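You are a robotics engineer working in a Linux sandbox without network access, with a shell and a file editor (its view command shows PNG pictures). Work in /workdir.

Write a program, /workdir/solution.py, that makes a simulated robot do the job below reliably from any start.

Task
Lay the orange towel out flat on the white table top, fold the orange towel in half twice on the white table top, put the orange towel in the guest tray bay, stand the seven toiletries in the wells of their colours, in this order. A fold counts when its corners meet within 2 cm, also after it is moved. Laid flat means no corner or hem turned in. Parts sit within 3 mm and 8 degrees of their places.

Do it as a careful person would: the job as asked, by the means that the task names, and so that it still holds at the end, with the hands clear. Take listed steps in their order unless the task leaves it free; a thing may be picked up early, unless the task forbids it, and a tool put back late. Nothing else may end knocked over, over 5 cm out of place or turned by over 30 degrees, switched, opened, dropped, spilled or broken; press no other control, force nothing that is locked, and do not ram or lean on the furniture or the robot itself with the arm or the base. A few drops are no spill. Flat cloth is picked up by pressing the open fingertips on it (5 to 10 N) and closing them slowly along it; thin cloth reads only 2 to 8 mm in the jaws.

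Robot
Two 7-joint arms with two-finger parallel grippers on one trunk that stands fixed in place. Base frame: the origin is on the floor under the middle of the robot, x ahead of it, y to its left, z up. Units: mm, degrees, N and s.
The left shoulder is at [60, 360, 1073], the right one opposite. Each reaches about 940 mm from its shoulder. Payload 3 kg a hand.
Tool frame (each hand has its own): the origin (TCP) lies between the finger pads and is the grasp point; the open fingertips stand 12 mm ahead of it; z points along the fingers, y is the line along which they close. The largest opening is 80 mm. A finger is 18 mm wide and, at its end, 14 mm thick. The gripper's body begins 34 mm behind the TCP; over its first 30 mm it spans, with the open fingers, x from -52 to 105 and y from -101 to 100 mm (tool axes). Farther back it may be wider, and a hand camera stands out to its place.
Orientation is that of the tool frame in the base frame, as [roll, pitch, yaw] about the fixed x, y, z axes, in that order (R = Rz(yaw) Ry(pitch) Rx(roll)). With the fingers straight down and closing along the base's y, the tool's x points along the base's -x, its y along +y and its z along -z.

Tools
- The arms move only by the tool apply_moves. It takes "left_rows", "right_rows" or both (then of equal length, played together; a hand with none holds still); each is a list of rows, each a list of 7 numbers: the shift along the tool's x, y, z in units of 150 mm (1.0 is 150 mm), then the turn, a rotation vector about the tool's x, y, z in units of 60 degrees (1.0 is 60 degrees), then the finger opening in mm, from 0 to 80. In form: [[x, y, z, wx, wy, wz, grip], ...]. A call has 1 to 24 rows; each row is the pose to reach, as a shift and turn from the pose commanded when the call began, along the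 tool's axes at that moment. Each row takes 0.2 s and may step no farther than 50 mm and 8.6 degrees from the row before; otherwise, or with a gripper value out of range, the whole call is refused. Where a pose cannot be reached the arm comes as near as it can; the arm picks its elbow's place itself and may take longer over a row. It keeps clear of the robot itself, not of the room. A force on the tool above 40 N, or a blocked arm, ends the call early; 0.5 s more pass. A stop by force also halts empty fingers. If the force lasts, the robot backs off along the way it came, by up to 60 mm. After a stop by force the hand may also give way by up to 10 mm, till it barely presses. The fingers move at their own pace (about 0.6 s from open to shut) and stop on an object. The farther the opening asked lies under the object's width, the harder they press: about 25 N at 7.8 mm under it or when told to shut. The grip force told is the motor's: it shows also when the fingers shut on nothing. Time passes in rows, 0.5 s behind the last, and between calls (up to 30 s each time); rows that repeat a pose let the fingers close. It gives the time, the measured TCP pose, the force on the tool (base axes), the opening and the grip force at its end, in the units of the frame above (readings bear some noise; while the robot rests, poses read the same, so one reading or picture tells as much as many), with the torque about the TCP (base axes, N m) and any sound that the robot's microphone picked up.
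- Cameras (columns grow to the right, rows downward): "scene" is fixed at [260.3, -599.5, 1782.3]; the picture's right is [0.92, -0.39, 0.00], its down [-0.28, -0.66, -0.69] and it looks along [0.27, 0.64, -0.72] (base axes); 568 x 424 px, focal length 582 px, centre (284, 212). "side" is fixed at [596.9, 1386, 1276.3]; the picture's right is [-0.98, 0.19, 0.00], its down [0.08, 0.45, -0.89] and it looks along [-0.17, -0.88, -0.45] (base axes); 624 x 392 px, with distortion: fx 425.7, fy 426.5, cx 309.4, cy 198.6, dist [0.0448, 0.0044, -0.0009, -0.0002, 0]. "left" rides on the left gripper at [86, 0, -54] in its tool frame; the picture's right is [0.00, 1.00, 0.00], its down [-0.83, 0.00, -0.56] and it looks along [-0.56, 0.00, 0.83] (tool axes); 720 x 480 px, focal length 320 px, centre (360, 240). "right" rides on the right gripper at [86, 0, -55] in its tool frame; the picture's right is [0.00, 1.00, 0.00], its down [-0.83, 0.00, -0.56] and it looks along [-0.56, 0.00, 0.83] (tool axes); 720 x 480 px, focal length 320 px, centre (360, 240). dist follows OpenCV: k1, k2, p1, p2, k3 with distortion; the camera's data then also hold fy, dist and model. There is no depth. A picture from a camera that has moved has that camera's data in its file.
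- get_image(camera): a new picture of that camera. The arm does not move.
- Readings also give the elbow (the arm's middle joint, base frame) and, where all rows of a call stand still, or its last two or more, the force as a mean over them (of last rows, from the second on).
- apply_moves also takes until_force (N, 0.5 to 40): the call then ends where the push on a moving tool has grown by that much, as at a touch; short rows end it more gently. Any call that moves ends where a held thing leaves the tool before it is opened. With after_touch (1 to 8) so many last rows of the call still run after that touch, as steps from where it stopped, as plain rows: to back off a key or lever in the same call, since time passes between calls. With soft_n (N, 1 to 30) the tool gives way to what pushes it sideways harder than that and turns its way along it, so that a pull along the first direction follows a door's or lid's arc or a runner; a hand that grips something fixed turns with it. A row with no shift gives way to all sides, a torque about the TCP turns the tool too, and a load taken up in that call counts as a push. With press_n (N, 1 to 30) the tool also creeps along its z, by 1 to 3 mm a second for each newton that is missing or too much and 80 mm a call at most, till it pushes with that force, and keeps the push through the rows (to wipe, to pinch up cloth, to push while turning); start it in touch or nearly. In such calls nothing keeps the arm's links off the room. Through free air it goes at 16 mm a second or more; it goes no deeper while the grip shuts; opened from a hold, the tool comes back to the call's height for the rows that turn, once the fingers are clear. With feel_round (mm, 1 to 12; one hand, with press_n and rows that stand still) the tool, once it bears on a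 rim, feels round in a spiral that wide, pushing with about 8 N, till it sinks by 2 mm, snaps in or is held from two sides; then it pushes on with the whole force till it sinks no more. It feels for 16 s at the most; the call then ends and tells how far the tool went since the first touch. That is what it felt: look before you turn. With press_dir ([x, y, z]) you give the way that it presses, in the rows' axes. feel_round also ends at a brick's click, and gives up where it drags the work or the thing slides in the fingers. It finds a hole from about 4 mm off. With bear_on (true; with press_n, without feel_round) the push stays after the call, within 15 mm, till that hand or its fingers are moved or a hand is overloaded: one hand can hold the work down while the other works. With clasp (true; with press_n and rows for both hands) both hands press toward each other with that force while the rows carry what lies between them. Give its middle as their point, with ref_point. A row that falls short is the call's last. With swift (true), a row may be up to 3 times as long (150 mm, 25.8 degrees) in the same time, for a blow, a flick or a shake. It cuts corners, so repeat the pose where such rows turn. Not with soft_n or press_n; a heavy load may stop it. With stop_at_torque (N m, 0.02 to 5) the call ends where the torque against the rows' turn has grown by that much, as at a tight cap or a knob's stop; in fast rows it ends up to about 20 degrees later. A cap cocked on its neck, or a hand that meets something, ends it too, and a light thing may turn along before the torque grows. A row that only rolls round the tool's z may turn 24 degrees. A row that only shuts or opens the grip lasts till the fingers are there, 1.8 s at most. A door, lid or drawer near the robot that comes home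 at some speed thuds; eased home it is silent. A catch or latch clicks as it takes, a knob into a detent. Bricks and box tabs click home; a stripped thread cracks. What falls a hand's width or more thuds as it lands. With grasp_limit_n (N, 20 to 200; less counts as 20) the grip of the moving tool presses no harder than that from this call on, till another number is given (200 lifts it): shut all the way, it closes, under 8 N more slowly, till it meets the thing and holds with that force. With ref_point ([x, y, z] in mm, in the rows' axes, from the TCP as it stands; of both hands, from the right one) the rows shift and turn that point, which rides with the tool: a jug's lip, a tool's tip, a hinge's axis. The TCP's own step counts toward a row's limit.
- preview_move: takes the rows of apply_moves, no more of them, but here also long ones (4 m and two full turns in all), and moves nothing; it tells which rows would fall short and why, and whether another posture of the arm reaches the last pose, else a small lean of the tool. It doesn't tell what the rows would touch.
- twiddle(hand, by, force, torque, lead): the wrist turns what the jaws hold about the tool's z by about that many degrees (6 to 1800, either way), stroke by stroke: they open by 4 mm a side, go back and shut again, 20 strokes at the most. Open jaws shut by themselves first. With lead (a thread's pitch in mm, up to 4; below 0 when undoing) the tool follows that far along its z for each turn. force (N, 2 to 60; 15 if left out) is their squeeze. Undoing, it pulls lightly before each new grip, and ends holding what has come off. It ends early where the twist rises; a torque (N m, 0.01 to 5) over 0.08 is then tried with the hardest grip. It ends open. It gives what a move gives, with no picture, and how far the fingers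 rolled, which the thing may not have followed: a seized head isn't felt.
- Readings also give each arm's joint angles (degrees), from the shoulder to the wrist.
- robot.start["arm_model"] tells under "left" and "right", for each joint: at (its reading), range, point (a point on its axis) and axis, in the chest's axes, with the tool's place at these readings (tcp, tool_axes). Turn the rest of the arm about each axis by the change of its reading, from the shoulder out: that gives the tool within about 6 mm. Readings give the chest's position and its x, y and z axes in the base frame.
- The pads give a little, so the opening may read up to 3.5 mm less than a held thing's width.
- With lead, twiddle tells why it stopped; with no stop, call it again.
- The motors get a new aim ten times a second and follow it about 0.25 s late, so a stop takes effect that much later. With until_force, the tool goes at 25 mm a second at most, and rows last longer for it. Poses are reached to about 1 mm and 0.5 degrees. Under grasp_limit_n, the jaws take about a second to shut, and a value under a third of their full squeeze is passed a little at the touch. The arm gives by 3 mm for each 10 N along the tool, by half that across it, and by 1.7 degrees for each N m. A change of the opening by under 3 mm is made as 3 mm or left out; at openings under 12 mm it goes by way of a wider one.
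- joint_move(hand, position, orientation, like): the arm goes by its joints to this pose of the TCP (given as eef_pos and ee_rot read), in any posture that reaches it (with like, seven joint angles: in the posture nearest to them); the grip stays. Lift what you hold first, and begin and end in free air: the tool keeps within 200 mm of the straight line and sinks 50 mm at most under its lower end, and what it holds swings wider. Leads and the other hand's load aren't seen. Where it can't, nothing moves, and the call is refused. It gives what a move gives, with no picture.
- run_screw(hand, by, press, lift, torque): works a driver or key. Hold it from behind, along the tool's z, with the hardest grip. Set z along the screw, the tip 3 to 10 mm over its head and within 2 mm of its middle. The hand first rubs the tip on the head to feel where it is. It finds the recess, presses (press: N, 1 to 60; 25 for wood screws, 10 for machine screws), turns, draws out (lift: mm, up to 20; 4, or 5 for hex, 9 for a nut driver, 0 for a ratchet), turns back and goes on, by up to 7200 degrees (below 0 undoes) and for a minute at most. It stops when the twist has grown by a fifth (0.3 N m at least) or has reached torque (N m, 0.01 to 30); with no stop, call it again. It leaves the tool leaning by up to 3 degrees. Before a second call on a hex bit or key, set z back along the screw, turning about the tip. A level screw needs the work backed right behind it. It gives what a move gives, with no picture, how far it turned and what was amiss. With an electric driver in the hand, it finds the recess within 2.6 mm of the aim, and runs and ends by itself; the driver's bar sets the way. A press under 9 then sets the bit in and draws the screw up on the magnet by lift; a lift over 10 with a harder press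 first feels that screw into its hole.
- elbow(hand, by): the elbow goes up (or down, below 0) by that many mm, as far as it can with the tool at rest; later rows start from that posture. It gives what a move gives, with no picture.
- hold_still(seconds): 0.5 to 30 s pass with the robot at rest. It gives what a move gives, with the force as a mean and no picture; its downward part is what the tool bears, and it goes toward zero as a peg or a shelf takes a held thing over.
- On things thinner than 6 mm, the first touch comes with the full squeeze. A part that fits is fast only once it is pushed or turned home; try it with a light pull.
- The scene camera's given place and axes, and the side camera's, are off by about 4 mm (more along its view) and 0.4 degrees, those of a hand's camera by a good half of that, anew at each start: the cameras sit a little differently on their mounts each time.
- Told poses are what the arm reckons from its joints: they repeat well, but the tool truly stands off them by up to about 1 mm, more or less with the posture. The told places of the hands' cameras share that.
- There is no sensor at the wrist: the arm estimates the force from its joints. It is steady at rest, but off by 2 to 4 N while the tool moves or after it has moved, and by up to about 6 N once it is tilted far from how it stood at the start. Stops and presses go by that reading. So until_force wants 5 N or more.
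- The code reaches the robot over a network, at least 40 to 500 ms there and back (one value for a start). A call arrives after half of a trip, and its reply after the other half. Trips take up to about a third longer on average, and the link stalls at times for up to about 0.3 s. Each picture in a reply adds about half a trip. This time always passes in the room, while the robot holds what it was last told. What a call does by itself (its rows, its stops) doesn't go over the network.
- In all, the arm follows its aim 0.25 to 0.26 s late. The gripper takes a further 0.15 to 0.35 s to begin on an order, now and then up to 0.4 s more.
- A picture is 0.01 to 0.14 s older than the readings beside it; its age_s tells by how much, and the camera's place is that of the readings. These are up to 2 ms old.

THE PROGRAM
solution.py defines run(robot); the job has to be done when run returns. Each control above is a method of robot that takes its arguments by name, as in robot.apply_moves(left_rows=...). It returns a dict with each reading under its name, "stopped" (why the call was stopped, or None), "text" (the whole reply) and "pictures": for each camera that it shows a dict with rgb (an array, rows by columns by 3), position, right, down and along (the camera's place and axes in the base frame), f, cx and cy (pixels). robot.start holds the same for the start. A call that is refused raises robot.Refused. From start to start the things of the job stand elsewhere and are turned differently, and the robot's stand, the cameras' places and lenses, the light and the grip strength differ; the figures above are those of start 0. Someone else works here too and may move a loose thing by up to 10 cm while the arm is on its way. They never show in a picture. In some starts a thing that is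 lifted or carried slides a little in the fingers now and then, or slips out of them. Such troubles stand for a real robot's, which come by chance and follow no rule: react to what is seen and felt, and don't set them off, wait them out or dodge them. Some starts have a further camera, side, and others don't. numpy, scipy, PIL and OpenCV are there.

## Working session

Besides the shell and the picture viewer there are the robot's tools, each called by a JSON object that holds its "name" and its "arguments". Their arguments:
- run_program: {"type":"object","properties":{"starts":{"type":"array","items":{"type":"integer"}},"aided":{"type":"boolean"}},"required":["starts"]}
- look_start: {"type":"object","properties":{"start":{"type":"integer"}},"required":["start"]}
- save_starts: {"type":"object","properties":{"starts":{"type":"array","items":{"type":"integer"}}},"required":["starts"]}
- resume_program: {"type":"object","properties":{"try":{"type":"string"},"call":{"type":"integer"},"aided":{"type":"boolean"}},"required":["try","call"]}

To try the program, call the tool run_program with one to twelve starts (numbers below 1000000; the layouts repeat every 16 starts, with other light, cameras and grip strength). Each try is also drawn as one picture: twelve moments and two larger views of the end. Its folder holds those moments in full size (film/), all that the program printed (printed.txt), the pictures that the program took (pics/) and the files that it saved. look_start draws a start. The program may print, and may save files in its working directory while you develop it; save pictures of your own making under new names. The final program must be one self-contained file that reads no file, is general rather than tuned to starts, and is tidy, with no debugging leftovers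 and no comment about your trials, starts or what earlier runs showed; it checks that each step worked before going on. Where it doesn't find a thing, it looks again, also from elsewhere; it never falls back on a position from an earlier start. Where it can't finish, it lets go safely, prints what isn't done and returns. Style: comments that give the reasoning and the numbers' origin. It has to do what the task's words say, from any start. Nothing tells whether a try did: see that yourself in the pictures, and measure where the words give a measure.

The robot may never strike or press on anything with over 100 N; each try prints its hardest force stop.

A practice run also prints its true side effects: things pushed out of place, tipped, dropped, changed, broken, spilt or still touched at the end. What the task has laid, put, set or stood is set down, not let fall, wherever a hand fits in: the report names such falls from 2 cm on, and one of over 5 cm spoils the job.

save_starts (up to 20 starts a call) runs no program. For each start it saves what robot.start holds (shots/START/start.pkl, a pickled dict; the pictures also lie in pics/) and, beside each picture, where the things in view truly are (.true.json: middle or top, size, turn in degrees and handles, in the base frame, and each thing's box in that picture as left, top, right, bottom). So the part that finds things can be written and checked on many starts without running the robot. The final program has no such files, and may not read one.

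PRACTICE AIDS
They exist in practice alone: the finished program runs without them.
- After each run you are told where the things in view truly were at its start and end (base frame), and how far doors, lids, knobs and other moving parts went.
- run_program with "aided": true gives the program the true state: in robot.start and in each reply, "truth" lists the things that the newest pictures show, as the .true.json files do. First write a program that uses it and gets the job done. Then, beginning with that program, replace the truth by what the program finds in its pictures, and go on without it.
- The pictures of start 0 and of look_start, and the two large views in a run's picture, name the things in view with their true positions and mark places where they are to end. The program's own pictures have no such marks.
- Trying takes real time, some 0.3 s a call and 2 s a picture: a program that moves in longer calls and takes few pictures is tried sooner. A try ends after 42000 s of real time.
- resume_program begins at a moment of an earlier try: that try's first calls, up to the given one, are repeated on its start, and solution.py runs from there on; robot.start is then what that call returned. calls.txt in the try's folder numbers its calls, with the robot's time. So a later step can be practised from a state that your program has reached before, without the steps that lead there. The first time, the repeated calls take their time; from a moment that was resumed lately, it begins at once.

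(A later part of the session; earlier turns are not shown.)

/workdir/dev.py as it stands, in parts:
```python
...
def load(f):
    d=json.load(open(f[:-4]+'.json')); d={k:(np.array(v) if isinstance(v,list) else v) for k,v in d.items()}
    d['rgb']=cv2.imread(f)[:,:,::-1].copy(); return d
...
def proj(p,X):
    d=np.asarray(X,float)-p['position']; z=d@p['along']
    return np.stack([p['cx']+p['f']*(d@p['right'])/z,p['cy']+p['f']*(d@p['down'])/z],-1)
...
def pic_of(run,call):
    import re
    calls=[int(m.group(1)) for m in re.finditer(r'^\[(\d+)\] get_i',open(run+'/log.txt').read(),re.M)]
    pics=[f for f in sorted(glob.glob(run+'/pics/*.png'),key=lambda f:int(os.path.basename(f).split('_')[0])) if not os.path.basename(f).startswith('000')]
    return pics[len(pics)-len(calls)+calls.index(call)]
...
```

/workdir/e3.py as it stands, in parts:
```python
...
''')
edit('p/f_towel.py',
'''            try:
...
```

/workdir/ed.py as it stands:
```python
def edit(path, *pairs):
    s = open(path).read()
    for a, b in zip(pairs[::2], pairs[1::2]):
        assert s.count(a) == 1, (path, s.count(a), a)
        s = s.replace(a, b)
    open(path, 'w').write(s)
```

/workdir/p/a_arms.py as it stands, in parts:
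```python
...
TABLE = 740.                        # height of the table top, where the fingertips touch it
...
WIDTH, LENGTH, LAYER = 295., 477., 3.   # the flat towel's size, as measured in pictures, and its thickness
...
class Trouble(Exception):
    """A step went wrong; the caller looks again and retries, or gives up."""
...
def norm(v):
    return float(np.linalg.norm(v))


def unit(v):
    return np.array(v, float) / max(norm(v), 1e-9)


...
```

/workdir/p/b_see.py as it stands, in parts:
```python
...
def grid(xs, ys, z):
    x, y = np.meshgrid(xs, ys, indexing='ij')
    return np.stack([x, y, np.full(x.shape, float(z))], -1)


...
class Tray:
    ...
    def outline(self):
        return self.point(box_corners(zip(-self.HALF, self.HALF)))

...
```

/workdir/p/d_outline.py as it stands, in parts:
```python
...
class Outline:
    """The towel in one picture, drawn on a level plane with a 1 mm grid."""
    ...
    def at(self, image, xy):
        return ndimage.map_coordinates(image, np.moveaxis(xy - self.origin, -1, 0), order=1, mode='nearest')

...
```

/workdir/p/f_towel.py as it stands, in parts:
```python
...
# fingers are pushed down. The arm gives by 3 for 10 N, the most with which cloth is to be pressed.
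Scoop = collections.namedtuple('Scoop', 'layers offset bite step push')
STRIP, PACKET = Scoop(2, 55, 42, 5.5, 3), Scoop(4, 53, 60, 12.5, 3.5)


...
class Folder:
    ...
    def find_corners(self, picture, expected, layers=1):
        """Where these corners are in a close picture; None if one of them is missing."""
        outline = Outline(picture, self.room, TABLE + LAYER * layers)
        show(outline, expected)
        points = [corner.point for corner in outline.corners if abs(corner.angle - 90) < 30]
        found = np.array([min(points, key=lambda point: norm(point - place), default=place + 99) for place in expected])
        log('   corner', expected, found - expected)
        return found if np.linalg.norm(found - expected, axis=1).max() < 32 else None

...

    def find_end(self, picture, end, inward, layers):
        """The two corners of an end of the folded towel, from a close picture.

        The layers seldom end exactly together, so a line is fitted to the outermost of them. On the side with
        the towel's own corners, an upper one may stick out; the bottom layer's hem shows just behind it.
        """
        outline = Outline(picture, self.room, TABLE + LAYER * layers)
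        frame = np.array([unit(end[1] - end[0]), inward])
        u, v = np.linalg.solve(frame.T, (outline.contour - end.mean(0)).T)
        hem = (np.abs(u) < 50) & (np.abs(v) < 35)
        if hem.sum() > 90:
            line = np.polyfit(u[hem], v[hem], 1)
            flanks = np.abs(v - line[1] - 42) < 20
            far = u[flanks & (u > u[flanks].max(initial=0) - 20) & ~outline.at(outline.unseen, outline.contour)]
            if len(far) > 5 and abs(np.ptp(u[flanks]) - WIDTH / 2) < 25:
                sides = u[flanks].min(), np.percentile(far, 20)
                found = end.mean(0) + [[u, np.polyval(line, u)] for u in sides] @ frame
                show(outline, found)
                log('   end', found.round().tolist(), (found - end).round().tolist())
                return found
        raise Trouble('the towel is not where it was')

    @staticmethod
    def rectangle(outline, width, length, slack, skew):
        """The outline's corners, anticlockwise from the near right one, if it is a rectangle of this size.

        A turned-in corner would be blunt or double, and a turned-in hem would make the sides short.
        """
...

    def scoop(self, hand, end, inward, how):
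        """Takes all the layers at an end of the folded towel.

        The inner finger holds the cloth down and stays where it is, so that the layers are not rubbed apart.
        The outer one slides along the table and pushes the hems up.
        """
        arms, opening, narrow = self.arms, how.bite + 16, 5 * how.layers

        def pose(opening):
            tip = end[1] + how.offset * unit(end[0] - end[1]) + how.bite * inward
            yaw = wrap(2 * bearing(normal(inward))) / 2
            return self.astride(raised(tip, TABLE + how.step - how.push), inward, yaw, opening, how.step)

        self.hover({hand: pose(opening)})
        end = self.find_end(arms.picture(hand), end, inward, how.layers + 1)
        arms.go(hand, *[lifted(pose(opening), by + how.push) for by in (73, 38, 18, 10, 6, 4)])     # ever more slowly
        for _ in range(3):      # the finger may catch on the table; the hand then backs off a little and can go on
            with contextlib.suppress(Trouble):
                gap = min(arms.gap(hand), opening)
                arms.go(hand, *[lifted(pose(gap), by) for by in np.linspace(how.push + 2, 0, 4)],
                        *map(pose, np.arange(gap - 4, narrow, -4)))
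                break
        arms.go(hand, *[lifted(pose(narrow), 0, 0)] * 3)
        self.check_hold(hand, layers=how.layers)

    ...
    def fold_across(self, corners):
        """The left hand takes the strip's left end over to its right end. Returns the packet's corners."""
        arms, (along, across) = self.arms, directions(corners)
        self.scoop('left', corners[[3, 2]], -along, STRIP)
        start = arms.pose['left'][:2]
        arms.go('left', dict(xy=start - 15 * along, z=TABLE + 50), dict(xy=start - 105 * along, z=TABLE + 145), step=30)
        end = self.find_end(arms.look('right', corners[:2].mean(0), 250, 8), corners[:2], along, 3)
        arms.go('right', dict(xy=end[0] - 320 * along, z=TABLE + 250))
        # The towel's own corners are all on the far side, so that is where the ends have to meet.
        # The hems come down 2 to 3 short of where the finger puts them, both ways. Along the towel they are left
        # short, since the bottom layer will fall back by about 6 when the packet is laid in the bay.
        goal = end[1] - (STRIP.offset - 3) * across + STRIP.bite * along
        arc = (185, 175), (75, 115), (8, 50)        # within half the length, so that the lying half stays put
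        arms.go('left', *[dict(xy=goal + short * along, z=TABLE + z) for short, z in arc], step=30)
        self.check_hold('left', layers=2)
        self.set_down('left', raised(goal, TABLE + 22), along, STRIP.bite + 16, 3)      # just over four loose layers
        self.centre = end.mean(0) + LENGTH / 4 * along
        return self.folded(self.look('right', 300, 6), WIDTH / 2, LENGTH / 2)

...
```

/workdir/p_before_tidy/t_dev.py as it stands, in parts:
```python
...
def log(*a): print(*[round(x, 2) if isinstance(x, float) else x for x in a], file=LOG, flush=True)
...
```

```bash
cd /workdir && cat p/b_see.py
```

```text
# ---------------------------------------------------------------- pictures

# Hue range and least saturation of each colour, as they show in pictures balanced on the white table.
COLOURS = {'red': (-12, 8, .5), 'towel': (10, 29, .3), 'bamboo': (30, 50, .25), 'yellow': (41, 62, .66),
           'green': (110, 160, .35), 'pale blue': (185, 225, .13), 'blue': (212, 240, .5),
           'purple': (255, 295, .3), 'pink': (312, 347, .25)}

# The straight edges of a wide open finger's pad, in the tool frame, as fitted to hand camera pictures.
PAD_EDGES = (((6.5, 41.5, 12), (6.5, 51.3, 12)), ((6.5, 51.3, 12), (6.5, 51.3, -4.5)),
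             ((6.5, 49.3, -4.5), (-9.8, 49.3, -4.5)), ((-9.8, 49.3, -4.5), (-9.8, 42, -4.5)))
PAD_SPAN = 50.      # from the tool's axis to those edges


def in_camera(points):
    """Points of the tool frame along the camera's right, down and view."""
    c, s = heading(CAMERA_TILT)
    return (points - CAMERA) @ np.array([[0, 1, 0], [-c, 0, -s], [-s, 0, c]]).T


class Picture:
    """A hand camera's picture, white-balanced, with the camera's geometry."""

    def __init__(self, shot, opening=80, mount=(0, 0, 0, 0)):
        told = np.array([shot['right'], shot['down'], shot['along']], float)
        self.position = shot['position'] + np.array(mount[:3]) @ told
        self.turn = Rotation.from_euler('z', mount[3] / PAD_SPAN).as_matrix() @ told
        self.focal, self.centre = shot['f'], np.array([shot['cx'], shot['cy']]) - .5
        rgb = shot['rgb'].astype(np.float32)
        # The brighter half of the nearly grey pixels is table top.
        some = rgb[::4, ::4].reshape(-1, 3)
        grey = some[some.min(1) >= min(.75, np.percentile(some.min(1) / (some.max(1) + 1), 90)) * (some.max(1) + 1)]
        self.rgb = rgb / np.median(grey[grey.max(1) >= np.median(grey.max(1))], 0)
        self.hue, self.saturation, self.value = cv2.split(
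            cv2.cvtColor(cv2.GaussianBlur(self.rgb, (0, 0), .7), cv2.COLOR_RGB2HSV))
        # The hand's own fingers hide a part; the margin is for the camera's uncertain mount.
        self.clear, self.blurred = np.ones(rgb.shape[:2], np.float32), {}
        for box in finger_boxes(opening):
            self.cover(self.clear, shot['position'] + in_camera(box_corners(box)) @ told, 5)

    def mount(self):
        """How the camera truly sits: its shift along its own axes, and its roll as a rise over PAD_SPAN.

        The mount is off by some millimetres, more than a well's play. The black pads of the wide open
        fingers are in every picture at a known place, so their outline tells the error.
        """
        share = np.linspace(.2, .8, 6)[:, None]
        edges = [in_camera((a + share * (b - a)) * [1, side, 1]) for side in (-1, 1) for a, b in np.array(PAD_EDGES)]
        light = np.log(self.rgb.mean(2) + .03)

        def score(p, image, width):
            roll = Rotation.from_euler('z', p[3] / PAD_SPAN).as_matrix()
            d = (np.array(edges) - p[:3]) @ roll.T
            uv = self.centre + self.focal * d[..., :2] / d[..., 2:]
            out = (uv[:, -1] - uv[:, 0])[:, None, ::-1] * [1, -1] * np.repeat([-1, 1], len(PAD_EDGES))[:, None, None]
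            out *= width / np.linalg.norm(out, axis=-1, keepdims=True)
            inside, outside = (ndimage.map_coordinates(image, (uv + k * out).T[::-1], order=1) for k in (-1, 1))
            return np.mean(np.tanh((outside - inside) / 1.5))

        coarse, fine = (cv2.GaussianBlur(light, (0, 0), blur) for blur in (2.5, 1.))
        shifts = np.arange(-6, 7, 1.5)      # the mount's stated error is 2 to 3, and more along the view
        p = max(itertools.product(shifts, shifts, (-6, -3, 0, 3, 6), [0]), key=lambda q: score(np.array(q), coarse, 3))
        p = climb(lambda q: score(q, coarse, 3), np.array(p), 1.)[0]
        return climb(lambda q: score(q, fine, 1), p, .4)[0]

    def project(self, points):
        """The pixels (column, row) at which points in space show."""
        d = (np.asarray(points, float) - self.position) @ self.turn.T
        return self.centre + self.focal * d[..., :2] / np.maximum(d[..., 2:], 1e-3)

    def cover(self, image, points, margin):
        """Sets the outline of a convex body, and a margin in pixels round it, to zero."""
        hull = cv2.convexHull(np.clip(self.project(points), -5000, 5000).round().astype(np.int32))
        cv2.fillConvexPoly(image, hull, 0)
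        cv2.polylines(image, [hull], True, 0, 2 * margin + 1)

    def slopes(self, blur):
        """The products xx, xy and yy of the colours' slopes along columns and rows, blurred by some pixels."""
        if blur not in self.blurred:
            smooth = cv2.GaussianBlur(np.sqrt(self.rgb), (0, 0), 1.)
            x, y = (cv2.Sobel(smooth, -1, *order, scale=1 / 8) for order in ((1, 0), (0, 1)))
            products = np.stack([(x * x).sum(2), (x * y).sum(2), (y * y).sum(2)], -1) * self.clear[..., None]
            self.blurred[blur] = cv2.GaussianBlur(products, (0, 0), blur) if blur else products
        return self.blurred[blur]

    def colour(self, name):
        """A mask of the pixels that have this colour."""
        if name == 'white':
            return ((self.saturation < .17) & (self.value > .3)).astype(np.float32)
        low, high, saturation = COLOURS[name]
        inside = ((self.hue - low) % 360 < high - low) & (self.saturation > saturation) & (self.value > .12)
        return inside.astype(np.float32)

    def sample(self, image, points):
        """The image's values at a two-dimensional array of points in space; zero outside the picture."""
        uv = self.project(points).astype(np.float32)
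        if len(uv) > 30000:     # OpenCV takes no longer arrays
            return np.concatenate([self.sample(image, part) for part in np.array_split(points, 2)])
        return cv2.remap(image, uv[..., 0], uv[..., 1], cv2.INTER_LINEAR)


def grid(xs, ys, z):
    x, y = np.meshgrid(xs, ys, indexing='ij')
    return np.stack([x, y, np.full(x.shape, float(z))], -1)


def largest(mask):
    """The mask's largest connected part."""
    labels, count = ndimage.label(mask)
    return labels == 1 + np.argmax(np.bincount(labels.ravel())[1:]) if count else mask


def ring(radius, count=16):
    return radius * heading(np.arange(count) * 360 / count).T


def raised(xy, z):
    """Level points with a height added."""
    return np.concatenate([xy, np.broadcast_to(z, xy.shape[:-1])[..., None]], -1)


def climb(score, start, step):
    """The nearest maximum of a function of a few lengths."""
    simplex = np.vstack([start, start + step * np.eye(len(start))])
    best = optimize.minimize(lambda p: -score(p), start, method='Nelder-Mead',
                             options=dict(initial_simplex=simplex, xatol=.05, fatol=1e-4))
    return best.x, -best.fun


# ---------------------------------------------------------------- table and tray

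def table_edge(pictures, axis, start, sign, across):
    """The first straight, long drop in whiteness met going from `start` along an axis; None if unseen."""
    along = start + sign * np.arange(0, 900., 2)
    points = grid(along, np.arange(*across, 4.), TABLE)
    points = points if axis == 0 else points[..., [1, 0, 2]]
    drops = []
    for picture in pictures:
        white = picture.sample(picture.rgb.min(2), points)
        seen = picture.sample(picture.clear, points) > .99
        drops.append(np.ma.masked_array(1 - white[3:] / (white[:-3] + .01), ~(seen[3:] & seen[:-3])))
    drops = np.ma.concatenate(drops, axis=1)
    drop = np.where(drops.count(1) > 20, np.ma.median(drops, axis=1).filled(0), 0)
    # A soft shadow darkens the top by much less than 15 % within 6 mm.
    found = np.nonzero((drop > .15) & (drop == ndimage.maximum_filter1d(drop, 7)))[0]
    return along[found[0]] + 3 * sign if len(found) else None


class Tray:
    """The tray's place. Its u axis runs along the row of wells, and v from the wells to the bay.

    Sizes as measured on the tray: 330 x 290 outside, 26 high, floors 6 thick; the bay is 314 x 210;
    the wells share the bay's length evenly, and each has a 30 x 17 colour patch beside it.
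    """
    HALF = np.array([165., 145.])
    RIM, FLOOR = TABLE + 26, TABLE + 6
    BAY, BAY_HALF = np.array([0., 32.]), np.array([157., 105.])
    ROW = (np.arange(7) - 3) * 314 / 7
    WELL, PATCH, PATCH_HALF = -118.6, -86.5, np.array([15., 8.5])

    def __init__(self, centre, angle, order=None):
        self.centre, self.angle = np.array(centre, float), angle
        self.order = order      # the wells' colours along u
        self.match = 0.         # how well this place fitted its picture

    def point(self, uv):
        u = heading(self.angle)
        return self.centre + np.asarray(uv, float) @ np.array([u, normal(u)])

    def local(self, xy):
        u = heading(self.angle)
        return (np.asarray(xy, float) - self.centre) @ np.array([u, normal(u)]).T

    def outline(self):
        return self.point(box_corners(zip(-self.HALF, self.HALF)))

    def well(self, name):
        return self.point([self.ROW[self.order.index(name)], self.WELL])

    def seat(self, name):
        return raised(self.well(name), self.FLOOR)

    def patch(self, index, scale=1.):
        """Points that fill the colour patch of a well."""
        inside = grid(np.linspace(-1, 1, 5), np.linspace(-1, 1, 4), 0)[..., :2] * self.PATCH_HALF * scale
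        return raised(self.point(inside + [self.ROW[index], self.PATCH]), self.RIM)

    @classmethod
    def find(cls, picture):
        """From a picture that shows most of the tray: its outline, then the side that has the patches."""
        points = grid(np.arange(150, 1100., 2), picture.position[1] + np.arange(-700, 700., 2), cls.RIM)
        labels, count = ndimage.label(ndimage.binary_opening(picture.sample(picture.colour('bamboo'), points) > .5))
        masks = [picture.colour(name) for name in BOTTLES]
        for label in range(1, count + 1):
            blob = points[labels == label][:, :2].astype(np.float32)
            if len(blob) * 4 < 30000:       # about a third of the tray's area, at 4 mm2 a point
                continue
            centre, size, angle = cv2.minAreaRect(blob)
            if np.abs(np.sort(size) - np.sort(2 * cls.HALF)).max() > 45:
                continue
            for quarter, shift in itertools.product(range(4), (0, -8, 8)):
                tray = cls(centre, wrap(angle + 90 * quarter))
                tray.centre = tray.point([0, shift])
                match = np.array([[picture.sample(mask, tray.patch(i, .6)).mean() for mask in masks] for i in range(7)])
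                wells, names = optimize.linear_sum_assignment(-match)
                if np.sum(match[wells, names] > .5) >= 6:
                    tray.order = [list(BOTTLES)[i] for i in names]
                    return tray.refined(picture, 14)
        return None

    def refined(self, picture, reach=6, focus=None, ignore=1.):
        """The tray shifted and turned so that the rims of its wells and patches lie on the picture's edges.

        With a focus (a well's name) what lies near that well counts most. The result's `match` is
        about 0.5 to 0.85 for a true fit, and under 0.3 if the tray isn't there.
        """
        spots, across = [], []
        for u, name in zip(self.ROW, self.order):
            spots.append([u, self.WELL] + ring(BOTTLES[name].radius + 1, 20))
            across.append(ring(1, 20))
            for side in ring(1, 4).round():
                border = side + np.linspace(-.7, .7, 5)[:, None] * normal(side)
                spots.append([u, self.PATCH] + border * self.PATCH_HALF)
                across.append(np.tile(side, (5, 1)))
        spots, across = np.vstack(spots), np.vstack(across)
        pivot = np.array([self.ROW[self.order.index(focus)] if focus else 0, self.WELL])
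        weight = np.exp(-(spots[:, 0] - pivot[0]) ** 2 / (2 * 50 ** 2)) if focus else 1
        pixel = norm(picture.position - raised(self.point(pivot), self.RIM)) / picture.focal
        image, clear = np.log(picture.rgb + .05), picture.clear * ignore

        def moved(p):
            """p: the pivot's shift along u and v; without a focus also the turn, as the swing of the outer wells."""
            tray = Tray(self.centre, self.angle + np.degrees(sum(p[2:]) / 135), self.order)
            tray.centre += self.point(pivot + p[:2]) - tray.point(pivot)
            return tray

        def score(p, blurred, width):
            points = raised(moved(p).point(spots + np.array([-width, width])[:, None, None] * across), self.RIM)
            seen = picture.sample(clear, points).min(0) * weight
            contrast = np.linalg.norm(np.diff(picture.sample(blurred, points), axis=0)[0], axis=-1)
            return np.sum(seen * np.tanh(contrast / .6)) / max(seen.sum(), 25 if focus else 80)

        # Blurred, a shadow's edge can pass for a rim, so several rough fits are compared on the sharp picture.
        coarse, fine = (cv2.GaussianBlur(image, (0, 0), blur) for blur in (1.5 / pixel, max(.8, .6 / pixel)))
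        shifts = grid(*[np.arange(-reach, reach + 1, 2.)] * 2, 0)[..., :2 if focus else 3]
        rough = np.apply_along_axis(score, 2, shifts, coarse, 2.5)
        peaks = rough == ndimage.maximum_filter(rough, 3)
        fits = []
        for p in shifts[peaks][np.argsort(-rough[peaks])[:3]]:
            p = climb(lambda q: score(q, coarse, 2.5), p, 2.)[0]
            fits.append(climb(lambda q: score(q, fine, max(1.2 * pixel, .8)), p, .7))
        p, match = max(fits, key=operator.itemgetter(1))
        tray = moved(p)
        tray.match = match
        return tray


WELL_DEPTH = Tray.RIM - Tray.FLOOR


# ---------------------------------------------------------------- bottles

UP = np.array([0, 0, 1.])
SCORE = operator.itemgetter(2)     # of a sighting: (foot, axis, score)
FAINT_EDGE = .006       # slope per pixel just above the cameras' grain


class Bottle:
    """A toiletry: a cylinder with a cap, 15 high, on a bevelled shoulder. Sizes as measured in pictures.

    Its place is given by `foot`, the middle of its bottom, and `axis`, the unit vector toward its cap.
    """

    def __init__(self, name, diameter, height, cap):
        self.name, self.radius, self.height, self.cap = name, diameter / 2, height, cap / 2
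        self.shoulder = height - (15 if cap < diameter - 4 else 0)

    def body(self, foot, axis=UP):
        """Points all over the surface."""
        levels = [(self.radius, along) for along in np.linspace(0, self.shoulder + 3, 7)]
        levels += [(radius, self.height + 3) for radius in (self.cap, self.cap / 3)]
        points = np.vstack([raised(ring(radius, 12), along) for radius, along in levels])
        return foot + Rotation.align_vectors([axis], [UP])[0].apply(points)

    def surface(self, eye, feet, axes, spots):
        """Points and directions on the bottle for each place, as the eye faces it.

        Each spot is (radius, height, angle from the side that faces the eye, runs along the axis).
        """
        radius, along, angle, straight = np.array(spots, float).T
        to_eye = eye - feet
        near = to_eye - np.sum(to_eye * axes, -1, keepdims=True) * axes
        distance = np.linalg.norm(near, axis=-1, keepdims=True) + 1e-6
        near /= distance
        # From close by, the silhouette lies a little short of a right angle from the near side.
        angle = np.radians(angle) - straight * np.sign(angle) * np.arcsin(np.minimum(radius / distance, 1))
        near, side, axes = near[:, None], np.cross(axes, near)[:, None], np.broadcast_to(axes, feet.shape)[:, None]
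        c, s = np.cos(angle)[..., None], np.sin(angle)[..., None]
        points = feet[:, None] + along[:, None] * axes + radius[:, None] * (c * near + s * side)
        return points, np.where(straight[:, None] > 0, axes, c * side - s * near)

    def edges(self, low, high, lying=False):
        """The spots on the bottle's edges between two heights: bevelled foot, sides, the cap's base, sides and top.

        Seen from the side, as when it lies, the bevels at both ends add to the bottle's length.
        """
        foot, base, top = np.array([1.5, self.shoulder, self.height]) + lying * np.array([-1, 2, 2.5])
        spots = [(self.radius, foot, angle, 0) for angle in np.linspace(-70, 70, 9)]
        spots += [(self.radius, along, angle, 1) for along in np.linspace(4, base - 6, 7) for angle in (-90, 90)]
        spots += [(self.cap, top, angle, 0) for angle in (range(-75, 90, 25) if lying else range(-165, 180, 30))]
        if self.shoulder < self.height:
            spots += [(self.cap + .5, base, angle, 0) for angle in np.linspace(-60, 60, 5)]
            spots += [(self.cap, top - down, angle, 1) for down in (3, 6, 9, 12)[:2 + 2 * lying] for angle in (-90, 90)]
        elif lying:     # the jar's lid is as wide as its body; only the seam tells the ends apart
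            spots += [(self.radius, self.height - 12, angle, 0) for angle in np.linspace(-60, 60, 7)]
        return [spot for spot in spots if low <= spot[1] <= high]

    def match(self, picture, feet, axes, blur, span=(0, 99)):
        """For each place, how well the edges lie along the picture's, up to 1. Without blur: how sharply."""
        points, along = self.surface(picture.position, feet, axes, self.edges(*span, abs(axes[0, 2]) < .5))
        dx, dy = np.moveaxis(picture.project(points + along) - picture.project(points), -1, 0)
        xx, xy, yy = np.moveaxis(picture.sample(picture.slopes(blur), points), -1, 0)
        across = np.maximum(xx * dy ** 2 - 2 * xy * dx * dy + yy * dx ** 2, 0) / (dx ** 2 + dy ** 2 + 1e-9)
        return np.mean((2 * across - xx - yy) / (xx + yy + FAINT_EDGE ** 2) if blur else across ** .25, axis=1)

    def refined(self, picture, foot, axis, span):
        """The place shifted along the table, and swung if the bottle lies, till it fits best; and a score."""
        lying = abs(axis[2]) < .5

        def place(p):
            swung = unit(axis + np.cross(UP, axis) * p[-1] * lying / self.height)
            return (foot + [p[0], p[1], 0])[None], swung[None]

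        p, score = climb(lambda q: self.match(picture, *place(q), 1., span)[0], np.zeros(2 + lying), 1.)
        feet, axes = place(climb(lambda q: self.match(picture, *place(q), 0, span)[0], p, .5)[0])
        return feet[0], axes[0], score

    def find(self, picture, feet, axes=UP, ignore=1., span=(0, 99)):
        """The best of the places at which the cap has the right colour: (foot, axis, score).

        A bottle in full view scores 0.65 to 0.9, a partly hidden one about 0.5, and chance edges less.
        """
        axes = np.broadcast_to(axes, feet.shape)
        mask = picture.colour(self.name) * picture.clear * ignore
        keep = picture.sample(mask, (feet + (self.height - 5) * axes)[:, None])[:, 0] > .5
        if keep.any():
            cap = [(self.cap * .8, self.height - down, angle, 0) for down in (1, 6, 12) for angle in (-50, 0, 50)]
            points = self.surface(picture.position, feet[keep], axes[keep], cap)[0]
            keep[keep] = picture.sample(mask, points).mean(1) > .7
        if not keep.any():
            return feet[0], axes[0], 0.
        feet, axes = feet[keep], axes[keep]
        rough = self.match(picture, feet, axes, 2., span)
        some = np.argsort(rough)[-300:]
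        best = some[np.argmax(rough[some] + 2 * self.match(picture, feet[some], axes[some], .7, span))]
        return self.refined(picture, feet[best], axes[best], span)

    def find_lying(self, picture, places, ignore):
        """As find, for the bottle lying with its cap over one of the places, where the picture has an edge nearby."""
        caps = places + self.radius * UP
        energy = picture.slopes(4.)[..., ::2].sum(2)
        edgy = picture.colour(self.name) * picture.clear * ignore * (energy > 2.5 * np.median(energy))
        caps = caps[picture.sample(edgy, caps[:, None])[:, 0] > .5]
        caps = caps[::1 + len(caps) // 3000]
        if not len(caps):
            return places[0], UP, 0.
        axes = np.tile(raised(ring(1, 36), 0), (len(caps), 1))
        foot, axis, _ = self.find(picture, np.repeat(caps, 36, axis=0) - (self.height - 5) * axes, axes, ignore)
        return self.fit_lying(picture, foot, axis)

    def fit_lying(self, picture, foot, axis, ways=(1, -1)):
        """The long sides of a lying bottle fit well also when shifted or reversed, so its ends are searched for."""
        along, across, turn = box_corners((np.arange(-24, 25, 1.5), np.arange(-9, 10, 1.5), np.arange(-12, 13, 4))).T
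        middles = foot + np.outer(along + self.height / 2, axis) + np.outer(across, np.cross(UP, axis))
        axes = raised(heading(bearing(axis) + turn).T, 0)
        return max((self.find(picture, middles - way * self.height / 2 * axes, way * axes) for way in ways), key=SCORE)

    def held_foot(self, picture, expected):
        """Where the foot of the held bottle is, if it is at the expected height; and a score.

        The rims of the label and of the well run alongside the foot's edge, which is the outermost
        one that has no wood on its inner side.
        """
        near = raised(unit((picture.position - expected)[:2]), 0)
        feet = expected + np.outer(np.arange(8, -8, -.5), near)
        wood = (np.abs(picture.hue - 33) < 20) & (picture.saturation > .2) & (picture.colour(self.name) < .5)
        inner = self.surface(picture.position, feet, UP, [(self.radius - 2, 1.5, a, 0) for a in range(-30, 31, 10)])[0]
        wooden = picture.sample(wood.astype(np.float32), inner).mean(1)
        score = self.match(picture, feet, UP[None], .7, (0, 2)) * (1 - wooden)
        foot = feet[np.argmax((score > .8 * score.max()) & (score == ndimage.maximum_filter1d(score, 5)))]
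        foot, _, score = self.refined(picture, foot, UP, (0, 20))
        return foot, score


BOTTLES = {bottle.name: bottle for bottle in (
    Bottle('red', 34, 47, 33), Bottle('blue', 32, 71, 25), Bottle('pink', 32, 71, 25), Bottle('white', 28, 75.5, 20.5),
    Bottle('yellow', 28, 81, 21), Bottle('green', 28, 81, 21), Bottle('purple', 25, 86, 18))}
```

```bash
cd /workdir && ls -la /tmp/ends.pkl && cat dev.py | head -40 && cat > ends3.py <<'E'
import sys,pickle,cv2,numpy as np
from scipy import ndimage
from dev import load,proj
R=pickle.load(open('/tmp/ends.pkl','rb'))
out=[]
for r in R:
    p=load(r['pic']); a=(r['end'][1]-r['end'][0]); a/=np.linalg.norm(a)
    U,V=np.meshgrid(np.arange(-70,10,1.),np.arange(-10,50,1.),indexing='ij')
    X=r['end'][1]+U[...,None]*a+V[...,None]*r['inward']; uv=proj(p,np.dstack([X,np.full(U.shape,747)])).astype(np.float32)-.5
    im=cv2.remap(p['rgb'].astype(np.float32),uv[...,0],uv[...,1],cv2.INTER_LINEAR)
    d=(r['up']-r['low'])[:2]
    out.append(dict(name=r['name'],im=im,dv=d@r['inward'],du=d@a,upv=(r['up'][:2]-r['end'][1])@r['inward'],lowv=(r['low'][:2]-r['end'][1])@r['inward'],upu=(r['up'][:2]-r['end'][1])@a))
pickle.dump(out,open('/tmp/ends3.pkl','wb'))
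E
python3 ends3.py && python3 - <<'E'
import pickle,numpy as np
from scipy import ndimage
O=pickle.load(open('/tmp/ends3.pkl','rb'))
rows=[]
for o in O:
    im=o['im']; L=np.log(im[...,0]+im[...,1]*0+5)
    U=np.arange(-70,10); V=np.arange(-10,50)
    g=ndimage.gaussian_filter(L,(3,1.0),order=(0,1))
    sel=(U>=-40)&(U<=-18)
    prof=g[sel].mean(0)
    ok=(V>=7)&(V<=36)
    i=np.argmax(np.where(ok,prof,-1))
    rows.append((o['name'],o['dv'],o['du'],o['upv'],o['lowv'],V[i],prof[i]))
rows.sort(key=lambda r:-r[1])
for r in rows[:70:1]: print('%s dv %.0f du %.0f upv %.0f lowv %.0f | meas %d str %.3f'%r)
print('...')
for r in rows[70:]:
    if r[6]>.015: print('%s dv %.0f du %.0f upv %.0f lowv %.0f | meas %d str %.3f'%r)
E
```

```text
-rw-r--r-- 1 agent agent 46737 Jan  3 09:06 /tmp/ends.pkl
import json,cv2,numpy as np,pickle,glob,os
def load(f):
    d=json.load(open(f[:-4]+'.json')); d={k:(np.array(v) if isinstance(v,list) else v) for k,v in d.items()}
    d['rgb']=cv2.imread(f)[:,:,::-1].copy(); return d
def things(s):
    T={}
    for f in glob.glob(f'shots/{s}/pics/*.true.json'):
        for t in json.load(open(f))['things']: T[t['name']]=t
    return T
def proj(p,X):
    d=np.asarray(X,float)-p['position']; z=d@p['along']
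    return np.stack([p['cx']+p['f']*(d@p['right'])/z,p['cy']+p['f']*(d@p['down'])/z],-1)
def ortho(p,x0,x1,y0,y1,z=743,s=1.):
    X,Y=np.meshgrid(np.arange(x0,x1,s),np.arange(y0,y1,s),indexing='ij')
    uv=proj(p,np.stack([X,Y,np.full(X.shape,z)],-1)).astype(np.float32)-.5
    return cv2.remap(p['rgb'],uv[...,0],uv[...,1],cv2.INTER_CUBIC)
def pic_of(run,call):
    import re
    calls=[int(m.group(1)) for m in re.finditer(r'^\[(\d+)\] get_i',open(run+'/log.txt').read(),re.M)]
    pics=[f for f in sorted(glob.glob(run+'/pics/*.png'),key=lambda f:int(os.path.basename(f).split('_')[0])) if not os.path.basename(f).startswith('000')]
    return pics[len(pics)-len(calls)+calls.index(call)]
def draw(o,pts=(),label=''):
    im=np.ascontiguousarray(np.clip(o.rgb*200,0,255).astype(np.uint8)[...,::-1])
    f=lambda p: tuple((np.array(p[:2])-o.origin)[::-1].round().astype(int).tolist())
    for k in o.corners:
        cv2.circle(im,f(k.point),6,(0,255,0),1); cv2.putText(im,'%.0f/%.1f'%(k.angle,k.bend),f(k.point),0,.5,(255,0,0))
    for q in pts: cv2.circle(im,f(q),2,(255,0,255),-1)
    return im
086/189L dv 23 du -9 upv 23 lowv 0 | meas 20 str 0.072
084/160L dv 22 du 10 upv 21 lowv -1 | meas 21 str 0.138
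078/129L dv 20 du -3 upv 19 lowv -1 | meas 16 str 0.063
078/142L dv 18 du 2 upv 17 lowv -1 | meas 16 str 0.065
078/134L dv 17 du -3 upv 15 lowv -2 | meas 11 str 0.086
085/176L dv 15 du -5 upv 16 lowv 1 | meas 11 str 0.129
084/173L dv 15 du -1 upv 14 lowv -1 | meas 7 str 0.083
083/152L dv 15 du 2 upv 11 lowv -4 | meas 7 str 0.098
085/183L dv 15 du 0 upv 14 lowv -1 | meas 9 str 0.101
084/168L dv 15 du -2 upv 14 lowv -1 | meas 10 str 0.072
084/175L dv 15 du 3 upv 15 lowv -0 | meas 9 str 0.103
083/166L dv 14 du 5 upv 14 lowv -0 | meas 9 str 0.121
085/176L dv 14 du 1 upv 12 lowv -2 | meas 7 str 0.126
078/141L dv 14 du 4 upv 14 lowv 0 | meas 12 str 0.132
083/164L dv 14 du 1 upv 13 lowv -1 | meas 8 str 0.105
085/192L dv 14 du -2 upv 11 lowv -3 | meas 8 str 0.097
083/165L dv 14 du -3 upv 14 lowv -0 | meas 7 str 0.096
086/189R dv 14 du -9 upv 12 lowv -2 | meas 12 str 0.084
083/155L dv 14 du -3 upv 13 lowv -1 | meas 11 str 0.144
086/184L dv 14 du -5 upv 12 lowv -2 | meas 10 str 0.078
086/179L dv 14 du 9 upv 15 lowv 1 | meas 9 str 0.082
086/190L dv 14 du -8 upv 14 lowv -0 | meas 10 str 0.070
083/159L dv 13 du -9 upv 13 lowv -0 | meas 11 str 0.089
083/157R dv 13 du 6 upv 9 lowv -5 | meas 7 str 0.078
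084/163L dv 13 du 6 upv 12 lowv -1 | meas 10 str 0.136
086/182L dv 13 du 4 upv 12 lowv -1 | meas 7 str 0.026
078/138L dv 13 du 6 upv 12 lowv -1 | meas 8 str 0.111
084/170L dv 13 du 1 upv 12 lowv -1 | meas 9 str 0.105
085/177L dv 13 du 3 upv 13 lowv -0 | meas 9 str 0.102
085/186L dv 13 du 7 upv 12 lowv -1 | meas 9 str 0.107
086/178L dv 13 du 2 upv 12 lowv -1 | meas 7 str 0.063
083/152L dv 13 du 0 upv 12 lowv -1 | meas 9 str 0.094
084/162L dv 13 du 3 upv 13 lowv 0 | meas 9 str 0.099
085/180L dv 13 du 5 upv 13 lowv 0 | meas 8 str 0.085
083/153L dv 13 du 2 upv 13 lowv 0 | meas 9 str 0.082
086/185L dv 13 du 4 upv 14 lowv 1 | meas 8 str 0.085
086/193L dv 13 du 5 upv 12 lowv -1 | meas 7 str 0.039
083/153L dv 12 du -18 upv 12 lowv -0 | meas 11 str 0.105
078/132L dv 12 du 6 upv 11 lowv -1 | meas 9 str 0.123
084/170L dv 12 du 4 upv 12 lowv -0 | meas 8 str 0.101
086/188L dv 12 du 7 upv 13 lowv 1 | meas 7 str 0.099
084/160L dv 12 du 5 upv 10 lowv -2 | meas 8 str 0.086
086/181L dv 12 du 2 upv 11 lowv -1 | meas 7 str 0.105
078/128L dv 12 du 2 upv 14 lowv 2 | meas 8 str 0.110
086/187L dv 12 du 2 upv 11 lowv -1 | meas 7 str 0.031
084/171L dv 12 du 4 upv 12 lowv 0 | meas 7 str 0.129
078/131L dv 12 du 2 upv 11 lowv -1 | meas 11 str 0.133
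083/158L dv 12 du 2 upv 12 lowv 0 | meas 9 str 0.104
085/191L dv 12 du 3 upv 10 lowv -2 | meas 7 str 0.014
084/174L dv 12 du 7 upv 12 lowv 0 | meas 7 str 0.089
086/224L dv 12 du 7 upv 12 lowv 0 | meas 11 str 0.107
083/166L dv 12 du 5 upv 9 lowv -3 | meas 7 str 0.123
083/166L dv 12 du 5 upv 12 lowv 0 | meas 8 str 0.128
086/178L dv 12 du 3 upv 12 lowv 0 | meas 7 str 0.095
084/160L dv 12 du 10 upv 12 lowv 0 | meas 9 str 0.094
085/208L dv 12 du 10 upv 14 lowv 2 | meas 9 str 0.109
084/162L dv 12 du 5 upv 13 lowv 1 | meas 9 str 0.111
083/156L dv 11 du -7 upv 11 lowv 0 | meas 10 str 0.151
084/167L dv 11 du 6 upv 12 lowv 1 | meas 8 str 0.121
083/161L dv 11 du 5 upv 12 lowv 1 | meas 10 str 0.104
084/169L dv 11 du 6 upv 11 lowv -0 | meas 10 str 0.111
078/140L dv 11 du 5 upv 9 lowv -2 | meas 7 str 0.103
084/172L dv 11 du 5 upv 10 lowv -1 | meas 9 str 0.127
083/159L dv 11 du 1 upv 12 lowv 1 | meas 10 str 0.105
078/130L dv 11 du 2 upv 10 lowv -1 | meas 7 str 0.032
086/185L dv 11 du 2 upv 9 lowv -2 | meas 27 str 0.008
085/208L dv 11 du 5 upv 13 lowv 2 | meas 7 str 0.064
083/154L dv 10 du -3 upv 8 lowv -2 | meas 25 str 0.006
083/165L dv 10 du 5 upv 12 lowv 2 | meas 7 str 0.013
084/160L dv 10 du 6 upv 9 lowv -1 | meas 8 str 0.114
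...
085/192L dv 10 du -1 upv 10 lowv -0 | meas 7 str 0.110
086/224L dv 10 du 6 upv 10 lowv 0 | meas 10 str 0.126
086/224L dv 10 du 7 upv 9 lowv -1 | meas 8 str 0.125
083/153R dv 8 du 8 upv 6 lowv -2 | meas 7 str 0.018
```

```bash
cd /workdir && cat > ends4.py <<'E'
import sys,re,glob,json,types,pickle,numpy as np,cv2
from scipy import ndimage
from dev import load,pic_of,proj
rows=[]
for d in sorted(sum((glob.glob(f'runs/{r}_start*') for r in sys.argv[1:]),[])):
  txt=open(d+'/log.txt').read()
  for m in re.finditer(r'^RESULT fold2 (\d+) 0 .*? (\[\[.*?\]\])\n(.*?)^RESULT (\w+) [^\n]*? (\[\[[^\n]*?\]\])\n',txt,re.M|re.S):
    A=np.array(json.loads(m[2]),float); B=np.array(json.loads(m[5]),float)
    E=re.findall(r'^\[(\d+)\] get_i[^\n]*\n(?:     [^\n]*\n)*   outline[^\n]*\n   end (\[\[.*?\]\]) (\[\[.*?\]\])',m[3],re.M)
    if not E: continue
    n,f,df=E[0]; end=np.array(json.loads(f)); p=load(pic_of(d,int(n)))
    a=end[1]-end[0]; a/=np.linalg.norm(a); inward=np.array([-a[1],a[0]])
    U,V=np.meshgrid(np.arange(-70,10,1.),np.arange(-10,50,1.),indexing='ij')
    X=end[1]+U[...,None]*a+V[...,None]*inward; uv=proj(p,np.dstack([X,np.full(U.shape,752)])).astype(np.float32)-.5
    im=cv2.remap(p['rgb'].astype(np.float32),uv[...,0],uv[...,1],cv2.INTER_LINEAR)
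    g=ndimage.gaussian_filter(np.log(im[...,0]+5),(3,1.0),order=(0,1)); prof=g[30:53].mean(0); Vv=V[0]
    i=np.argmax(np.where((Vv>=7)&(Vv<=36),prof,-1))
    o=np.argsort(A[:,2]); v=(A[o,:2]-end[1])@inward
    sp=lambda K:np.linalg.norm(K[:,None,:2]-K[None,:,:2],axis=-1).max()
    rows.append((d[5:],v.round(),sp(A),m[4],sp(B),Vv[i],prof[i]))
rows.sort(key=lambda r:-r[5]*(r[6]>.03))
for r in rows[:40]: print('%s %s fold2 %.0f %s %.0f | meas %d str %.3f'%r)
E
python3 ends4.py 078 083 084 085 086; python3 - <<'E'
import pickle,numpy as np
O=pickle.load(open('/tmp/ends3.pkl','rb'))
print(sorted(round(o['dv']) for o in O)[:15]); print(sorted(round(o['du']) for o in O))
E
grep -n "^LAYER\|^TABLE" p/a_arms.py
```

```text
083_start157 [-0. 13.  5. 15.] fold2 20 bay 19 | meas 15 str 0.093
083_start154 [ 4.  5.  3. 11.] fold2 13 bay 20 | meas 14 str 0.134
086_start178 [ 3.  8.  6. 11.] fold2 10 bay 14 | meas 14 str 0.100
083_start165 [ 4.  8.  6. 12.] fold2 9 bay 33 | meas 13 str 0.091
083_start165 [12. 13.  4. 14.] fold2 12 bay 11 | meas 13 str 0.091
085_start208 [4. 2. 5. 8.] fold2 8 bay 34 | meas 13 str 0.133
086_start185 [-0.  4.  7.  9.] fold2 9 bay 11 | meas 13 str 0.108
086_start193 [1. 8. 4. 8.] fold2 9 bay 6 | meas 13 str 0.129
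083_start152 [7. 8. 1. 8.] fold2 8 bay 21 | meas 12 str 0.137
083_start153 [ 4. 12.  2. 10.] fold2 11 bay 11 | meas 12 str 0.162
083_start166 [ 5.  6.  4. 10.] fold2 8 bay 16 | meas 12 str 0.087
084_start160 [11. 12.  3.  9.] fold2 19 bay 23 | meas 12 str 0.100
084_start171 [2. 7. 3. 9.] fold2 14 bay 9 | meas 12 str 0.078
086_start178 [1. 4. 4. 9.] fold2 11 bay 8 | meas 12 str 0.093
086_start187 [ 0.  7.  4. 11.] fold2 11 bay 10 | meas 12 str 0.108
078_start132 [ 9.  9.  3. 10.] fold2 9 bay 14 | meas 11 str 0.098
083_start166 [ 9.  8.  3. 10.] fold2 8 bay 19 | meas 11 str 0.081
083_start166 [ 6.  7.  2. 10.] fold2 12 bay 33 | meas 11 str 0.080
084_start160 [12.  3.  9. 10.] fold2 17 bay 32 | meas 11 str 0.106
084_start162 [-1.  2.  6.  8.] fold2 9 bay 50 | meas 11 str 0.103
086_start182 [0. 2. 3. 8.] fold2 8 bay 13 | meas 11 str 0.081
086_start184 [-2.  2.  4.  8.] fold2 11 bay 12 | meas 11 str 0.125
086_start189 [-0. 15. 14. 10.] fold2 17 bay 21 | meas 11 str 0.108
084_start163 [-3.  1.  4.  9.] fold2 13 bay 9 | meas 10 str 0.116
084_start170 [4. 3. 3. 9.] fold2 8 bay 7 | meas 10 str 0.118
085_start192 [4. 2. 1. 8.] fold2 7 bay 16 | meas 10 str 0.117
085_start208 [2. 2. 3. 6.] fold2 9 bay 14 | meas 10 str 0.141
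078_start129 [-4.  2.  8.  8.] fold2 14 bay 14 | meas 9 str 0.125
078_start138 [ 6.  7.  3. 10.] fold2 11 bay 9 | meas 9 str 0.102
078_start140 [ 7. 11.  2.  9.] fold2 12 bay 13 | meas 9 str 0.111
083_start152 [0. 1. 2. 6.] fold2 6 bay 11 | meas 9 str 0.093
083_start153 [-2.  5.  3.  8.] fold2 21 bay 27 | meas 9 str 0.147
084_start160 [12. 12.  3.  7.] fold2 23 bay 23 | meas 9 str 0.113
084_start168 [1. 4. 2. 9.] fold2 9 bay 9 | meas 9 str 0.108
085_start176 [4. 5. 3. 7.] fold2 6 bay 15 | meas 9 str 0.131
086_start188 [-2.  4.  4.  6.] fold2 9 bay 4 | meas 9 str 0.099
086_start224 [-4.  3.  3.  5.] fold2 10 bay 12 | meas 9 str 0.075
078_start134 [-0.  3. 10.  9.] fold2 10 bay 10 | meas 8 str 0.181
083_start159 [0. 0. 4. 8.] fold2 14 bay 15 | meas 8 str 0.118
083_start161 [ 4.  5. -0.  7.] fold2 9 bay 9 | meas 8 str 0.121
[-5, -4, -3, -2, -1, -1, -1, -1, -1, -1, -1, -1, -1, 0, 0]
[-18, -9, -9, -9, -9, -8, -8, -8, -7, -6, -5, -5, -5, -5, -5, -4, -4, -4, -4, -3, -3, -3, -3, -3, -3, -3, -3, -3, -3, -3, -3, -3, -3, -3, -2, -2, -2, -2, -2, -2, -2, -2, -2, -2, -2, -1, -1, -1, -1, -1, -1, -1, 0, 0, 0, 0, 0, 0, 0, 0, 0, 0, 0, 0, 0, 0, 0, 1, 1, 1, 1, 1, 1, 1, 1, 1, 1, 2, 2, 2, 2, 2, 2, 2, 2, 2, 2, 2, 2, 2, 2, 2, 2, 2, 2, 2, 2, 2, 3, 3, 3, 3, 3, 3, 3, 4, 4, 4, 4, 4, 4, 5, 5, 5, 5, 5, 5, 5, 5, 5, 5, 5, 5, 6, 6, 6, 6, 6, 6, 6, 6, 7, 7, 7, 7, 7, 7, 8, 8, 9, 10, 10, 10, 13]
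26:TABLE = 740.                        # height of the table top, where the fingertips touch it
```

```bash
cd /workdir && sed -n 1,60p p/a_arms.py && python3 - <<'E'
from ed import edit
edit('p/f_towel.py',
"""Scoop = collections.namedtuple('Scoop', 'layers offset bite step push')
STRIP, PACKET = Scoop(2, 55, 42, 5.5, 3), Scoop(4, 53, 60, 12.5, 3.5)
""",
"""# A top layer that ends 18 short of the others, too near the 20 allowed, shows its hem at `slack` from the end.
Scoop = collections.namedtuple('Scoop', 'layers offset bite step push slack')
STRIP, PACKET = Scoop(2, 55, 42, 5.5, 3, 15), Scoop(4, 53, 60, 12.5, 3.5, 21)
""",
"""    def find_end(self, picture, end, inward, layers):
""",
"""    def find_end(self, picture, end, inward, how):
""",
"""        outline = Outline(picture, self.room, TABLE + LAYER * layers)
        frame = np.array([unit(end[1] - end[0]), inward])
""",
"""        outline = Outline(picture, self.room, TABLE + LAYER * (how.layers + 1))
        frame = np.array([unit(end[1] - end[0]), inward])
""",
"""                log('   end', found.round().tolist(), (found - end).round().tolist())
                return found
""",
"""                log('   end', found.round().tolist(), (found - end).round().tolist())
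                # Beyond its shadow, a hem brightens the picture by 6 % a millimetre or more; plain cloth by under 2.
                band = found[1] + grid(np.arange(-40, -17.), np.arange(45.), 0)[..., :2] @ frame
                light = np.log(outline.at(outline.rgb[..., 0], band) + .02).mean(0)
                log('   hem', 7 + ndimage.gaussian_filter1d(light, 1, order=1)[7:37].argmax(), 100 * ndimage.gaussian_filter1d(light, 1, order=1)[how.slack:37].max())
                if ndimage.gaussian_filter1d(light, 1, order=1)[how.slack:37].max() > .05:
                    raise Trouble('a fold has left its corners apart')
                return found
""",
"end, inward, how.layers + 1)", "end, inward, how)",
"corners[:2], along, 3)", "corners[:2], along, STRIP)")
E
cat ref2.py
```

```text
"""Lay out and fold the orange towel, put it in the tray's bay, stand the toiletries in their wells.

Lengths are in mm and angles in degrees, in the robot's base frame. Everything is found with the two
hand cameras, and is looked at again just before it is touched, since loose things may be moved.

The robot's sizes and limits come from its description, those of towel, tray and bottles from pictures
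of them. A "cost" only ranks the options for a step, so its weights are rough preferences.
"""
import collections
import contextlib
import itertools
import operator

import cv2
import numpy as np
from scipy import ndimage, optimize, sparse, spatial
from scipy.spatial.transform import Rotation

HANDS = ('left', 'right')
SIDE = {'left': 1, 'right': -1}
OTHER = {'left': 'right', 'right': 'left'}
SHOULDER = {'left': np.array([60., 360, 1073]), 'right': np.array([60., -360, 1073])}
CAMERA = np.array([85.5, 0, -54])   # a hand camera's place in the tool frame
CAMERA_TILT = 34.2                  # angle between its view and the fingers
TIP, FINGER_WIDTH, FINGER_THICKNESS = 12., 18., 14.     # the fingertips stand TIP ahead of the TCP
TABLE = 740.                        # height of the table top, where the fingertips touch it
TRAVEL = TABLE + 150                # the tallest bottle, standing on the tray's rim, is 112 high
WIDTH, LENGTH, LAYER = 295., 477., 3.   # the flat towel's size, as measured in pictures, and its thickness
MOST_ROWS = 24                      # in one call
CHEAPEST = operator.itemgetter(0)       # of options that begin with their cost


class Trouble(Exception):
    """A step went wrong; the caller looks again and retries, or gives up."""


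# ---------------------------------------------------------------- geometry

def norm(v):
    return float(np.linalg.norm(v))


def unit(v):
    return np.array(v, float) / max(norm(v), 1e-9)


def bearing(v):
    return np.degrees(np.arctan2(v[1], v[0]))


def heading(angle):
    return np.array([np.cos(np.radians(angle)), np.sin(np.radians(angle))])


def normal(v):
    """v turned left by a right angle."""
    return np.array([-v[1], v[0]])


def wrap(angle, middle=0.):
import sys,re,glob,json,types,numpy as np
from dev import load,pic_of
src=''.join(open(f'p/{n}.py').read() for n in ('a_arms','b_see','c_room','d_outline','e_bottles','f_towel'))
G={'log':lambda*a:0,'show':lambda*a:0}; exec(src,G); unit=G['unit']; R=[]
for d in sorted(sum((glob.glob(f'runs/{r}_start*') for r in sys.argv[1:]),[])):
  txt=open(d+'/log.txt').read()
  for m in re.finditer(r'^RESULT flat \d+ .*? (\[\[.*?\]\])\n.*?^RESULT fold1 \d+ 0 .*? (\[\[.*?\]\])\n(.*?)^RESULT (fold2|fail) \d+ 0 .*? (\[\[.*?\]\])(.*?)^RESULT',txt,re.M|re.S):
    F=np.array(json.loads(m[1]),float); i=np.argsort(F[:,1]); r=sorted(i[:2],key=lambda j:-F[j,0]); l=sorted(i[2:],key=lambda j:-F[j,0]); L=[r[0],r[1],l[1],l[0]]
    A=np.array(json.loads(m[2]),float)[L]; B=np.array(json.loads(m[5]),float)[L]
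    E=re.findall(r'^\[(\d+)\] get_i[^\n]*\n(?:     [^\n]*\n)*   outline[^\n]*\n   end (\[\[.*?\]\]) (\[\[.*?\]\])',m[3]+m[6],re.M)
    if len(E)<3: continue
    row=[]
    for k,(n,f,df) in enumerate(E[:3]):
        old=np.array(json.loads(f)); end=old-np.array(json.loads(df)); along=unit((A[3]-A[0])[:2]); inward=-along if k==0 else along
        c=end.mean(0); me=types.SimpleNamespace(room=types.SimpleNamespace(near=c[0]-100,far=c[0]+150,right=c[1]-300,left=c[1]+300))
        try: new=G["Folder"].find_end(me,G['Picture'](load(pic_of(d,int(n)))),end,inward,5 if k==2 else 3)
        except G["Trouble"]: print("FAIL",d,n,k); new=old
        t=(A[3],A[0],B[0])[k][0]
        row+=[old[1,0]-t,new[1,0]-t]
    R.append(row)
R=np.array(R); np.set_printoptions(precision=1,suppress=True)
print(len(R),R.mean(0),R.std(0),R.min(0),R.max(0),sep='\n'); print('R-L old',np.sort(R[:,2]-R[:,0]).round(),'new',np.sort(R[:,3]-R[:,1]).round(),sep='\n')
```

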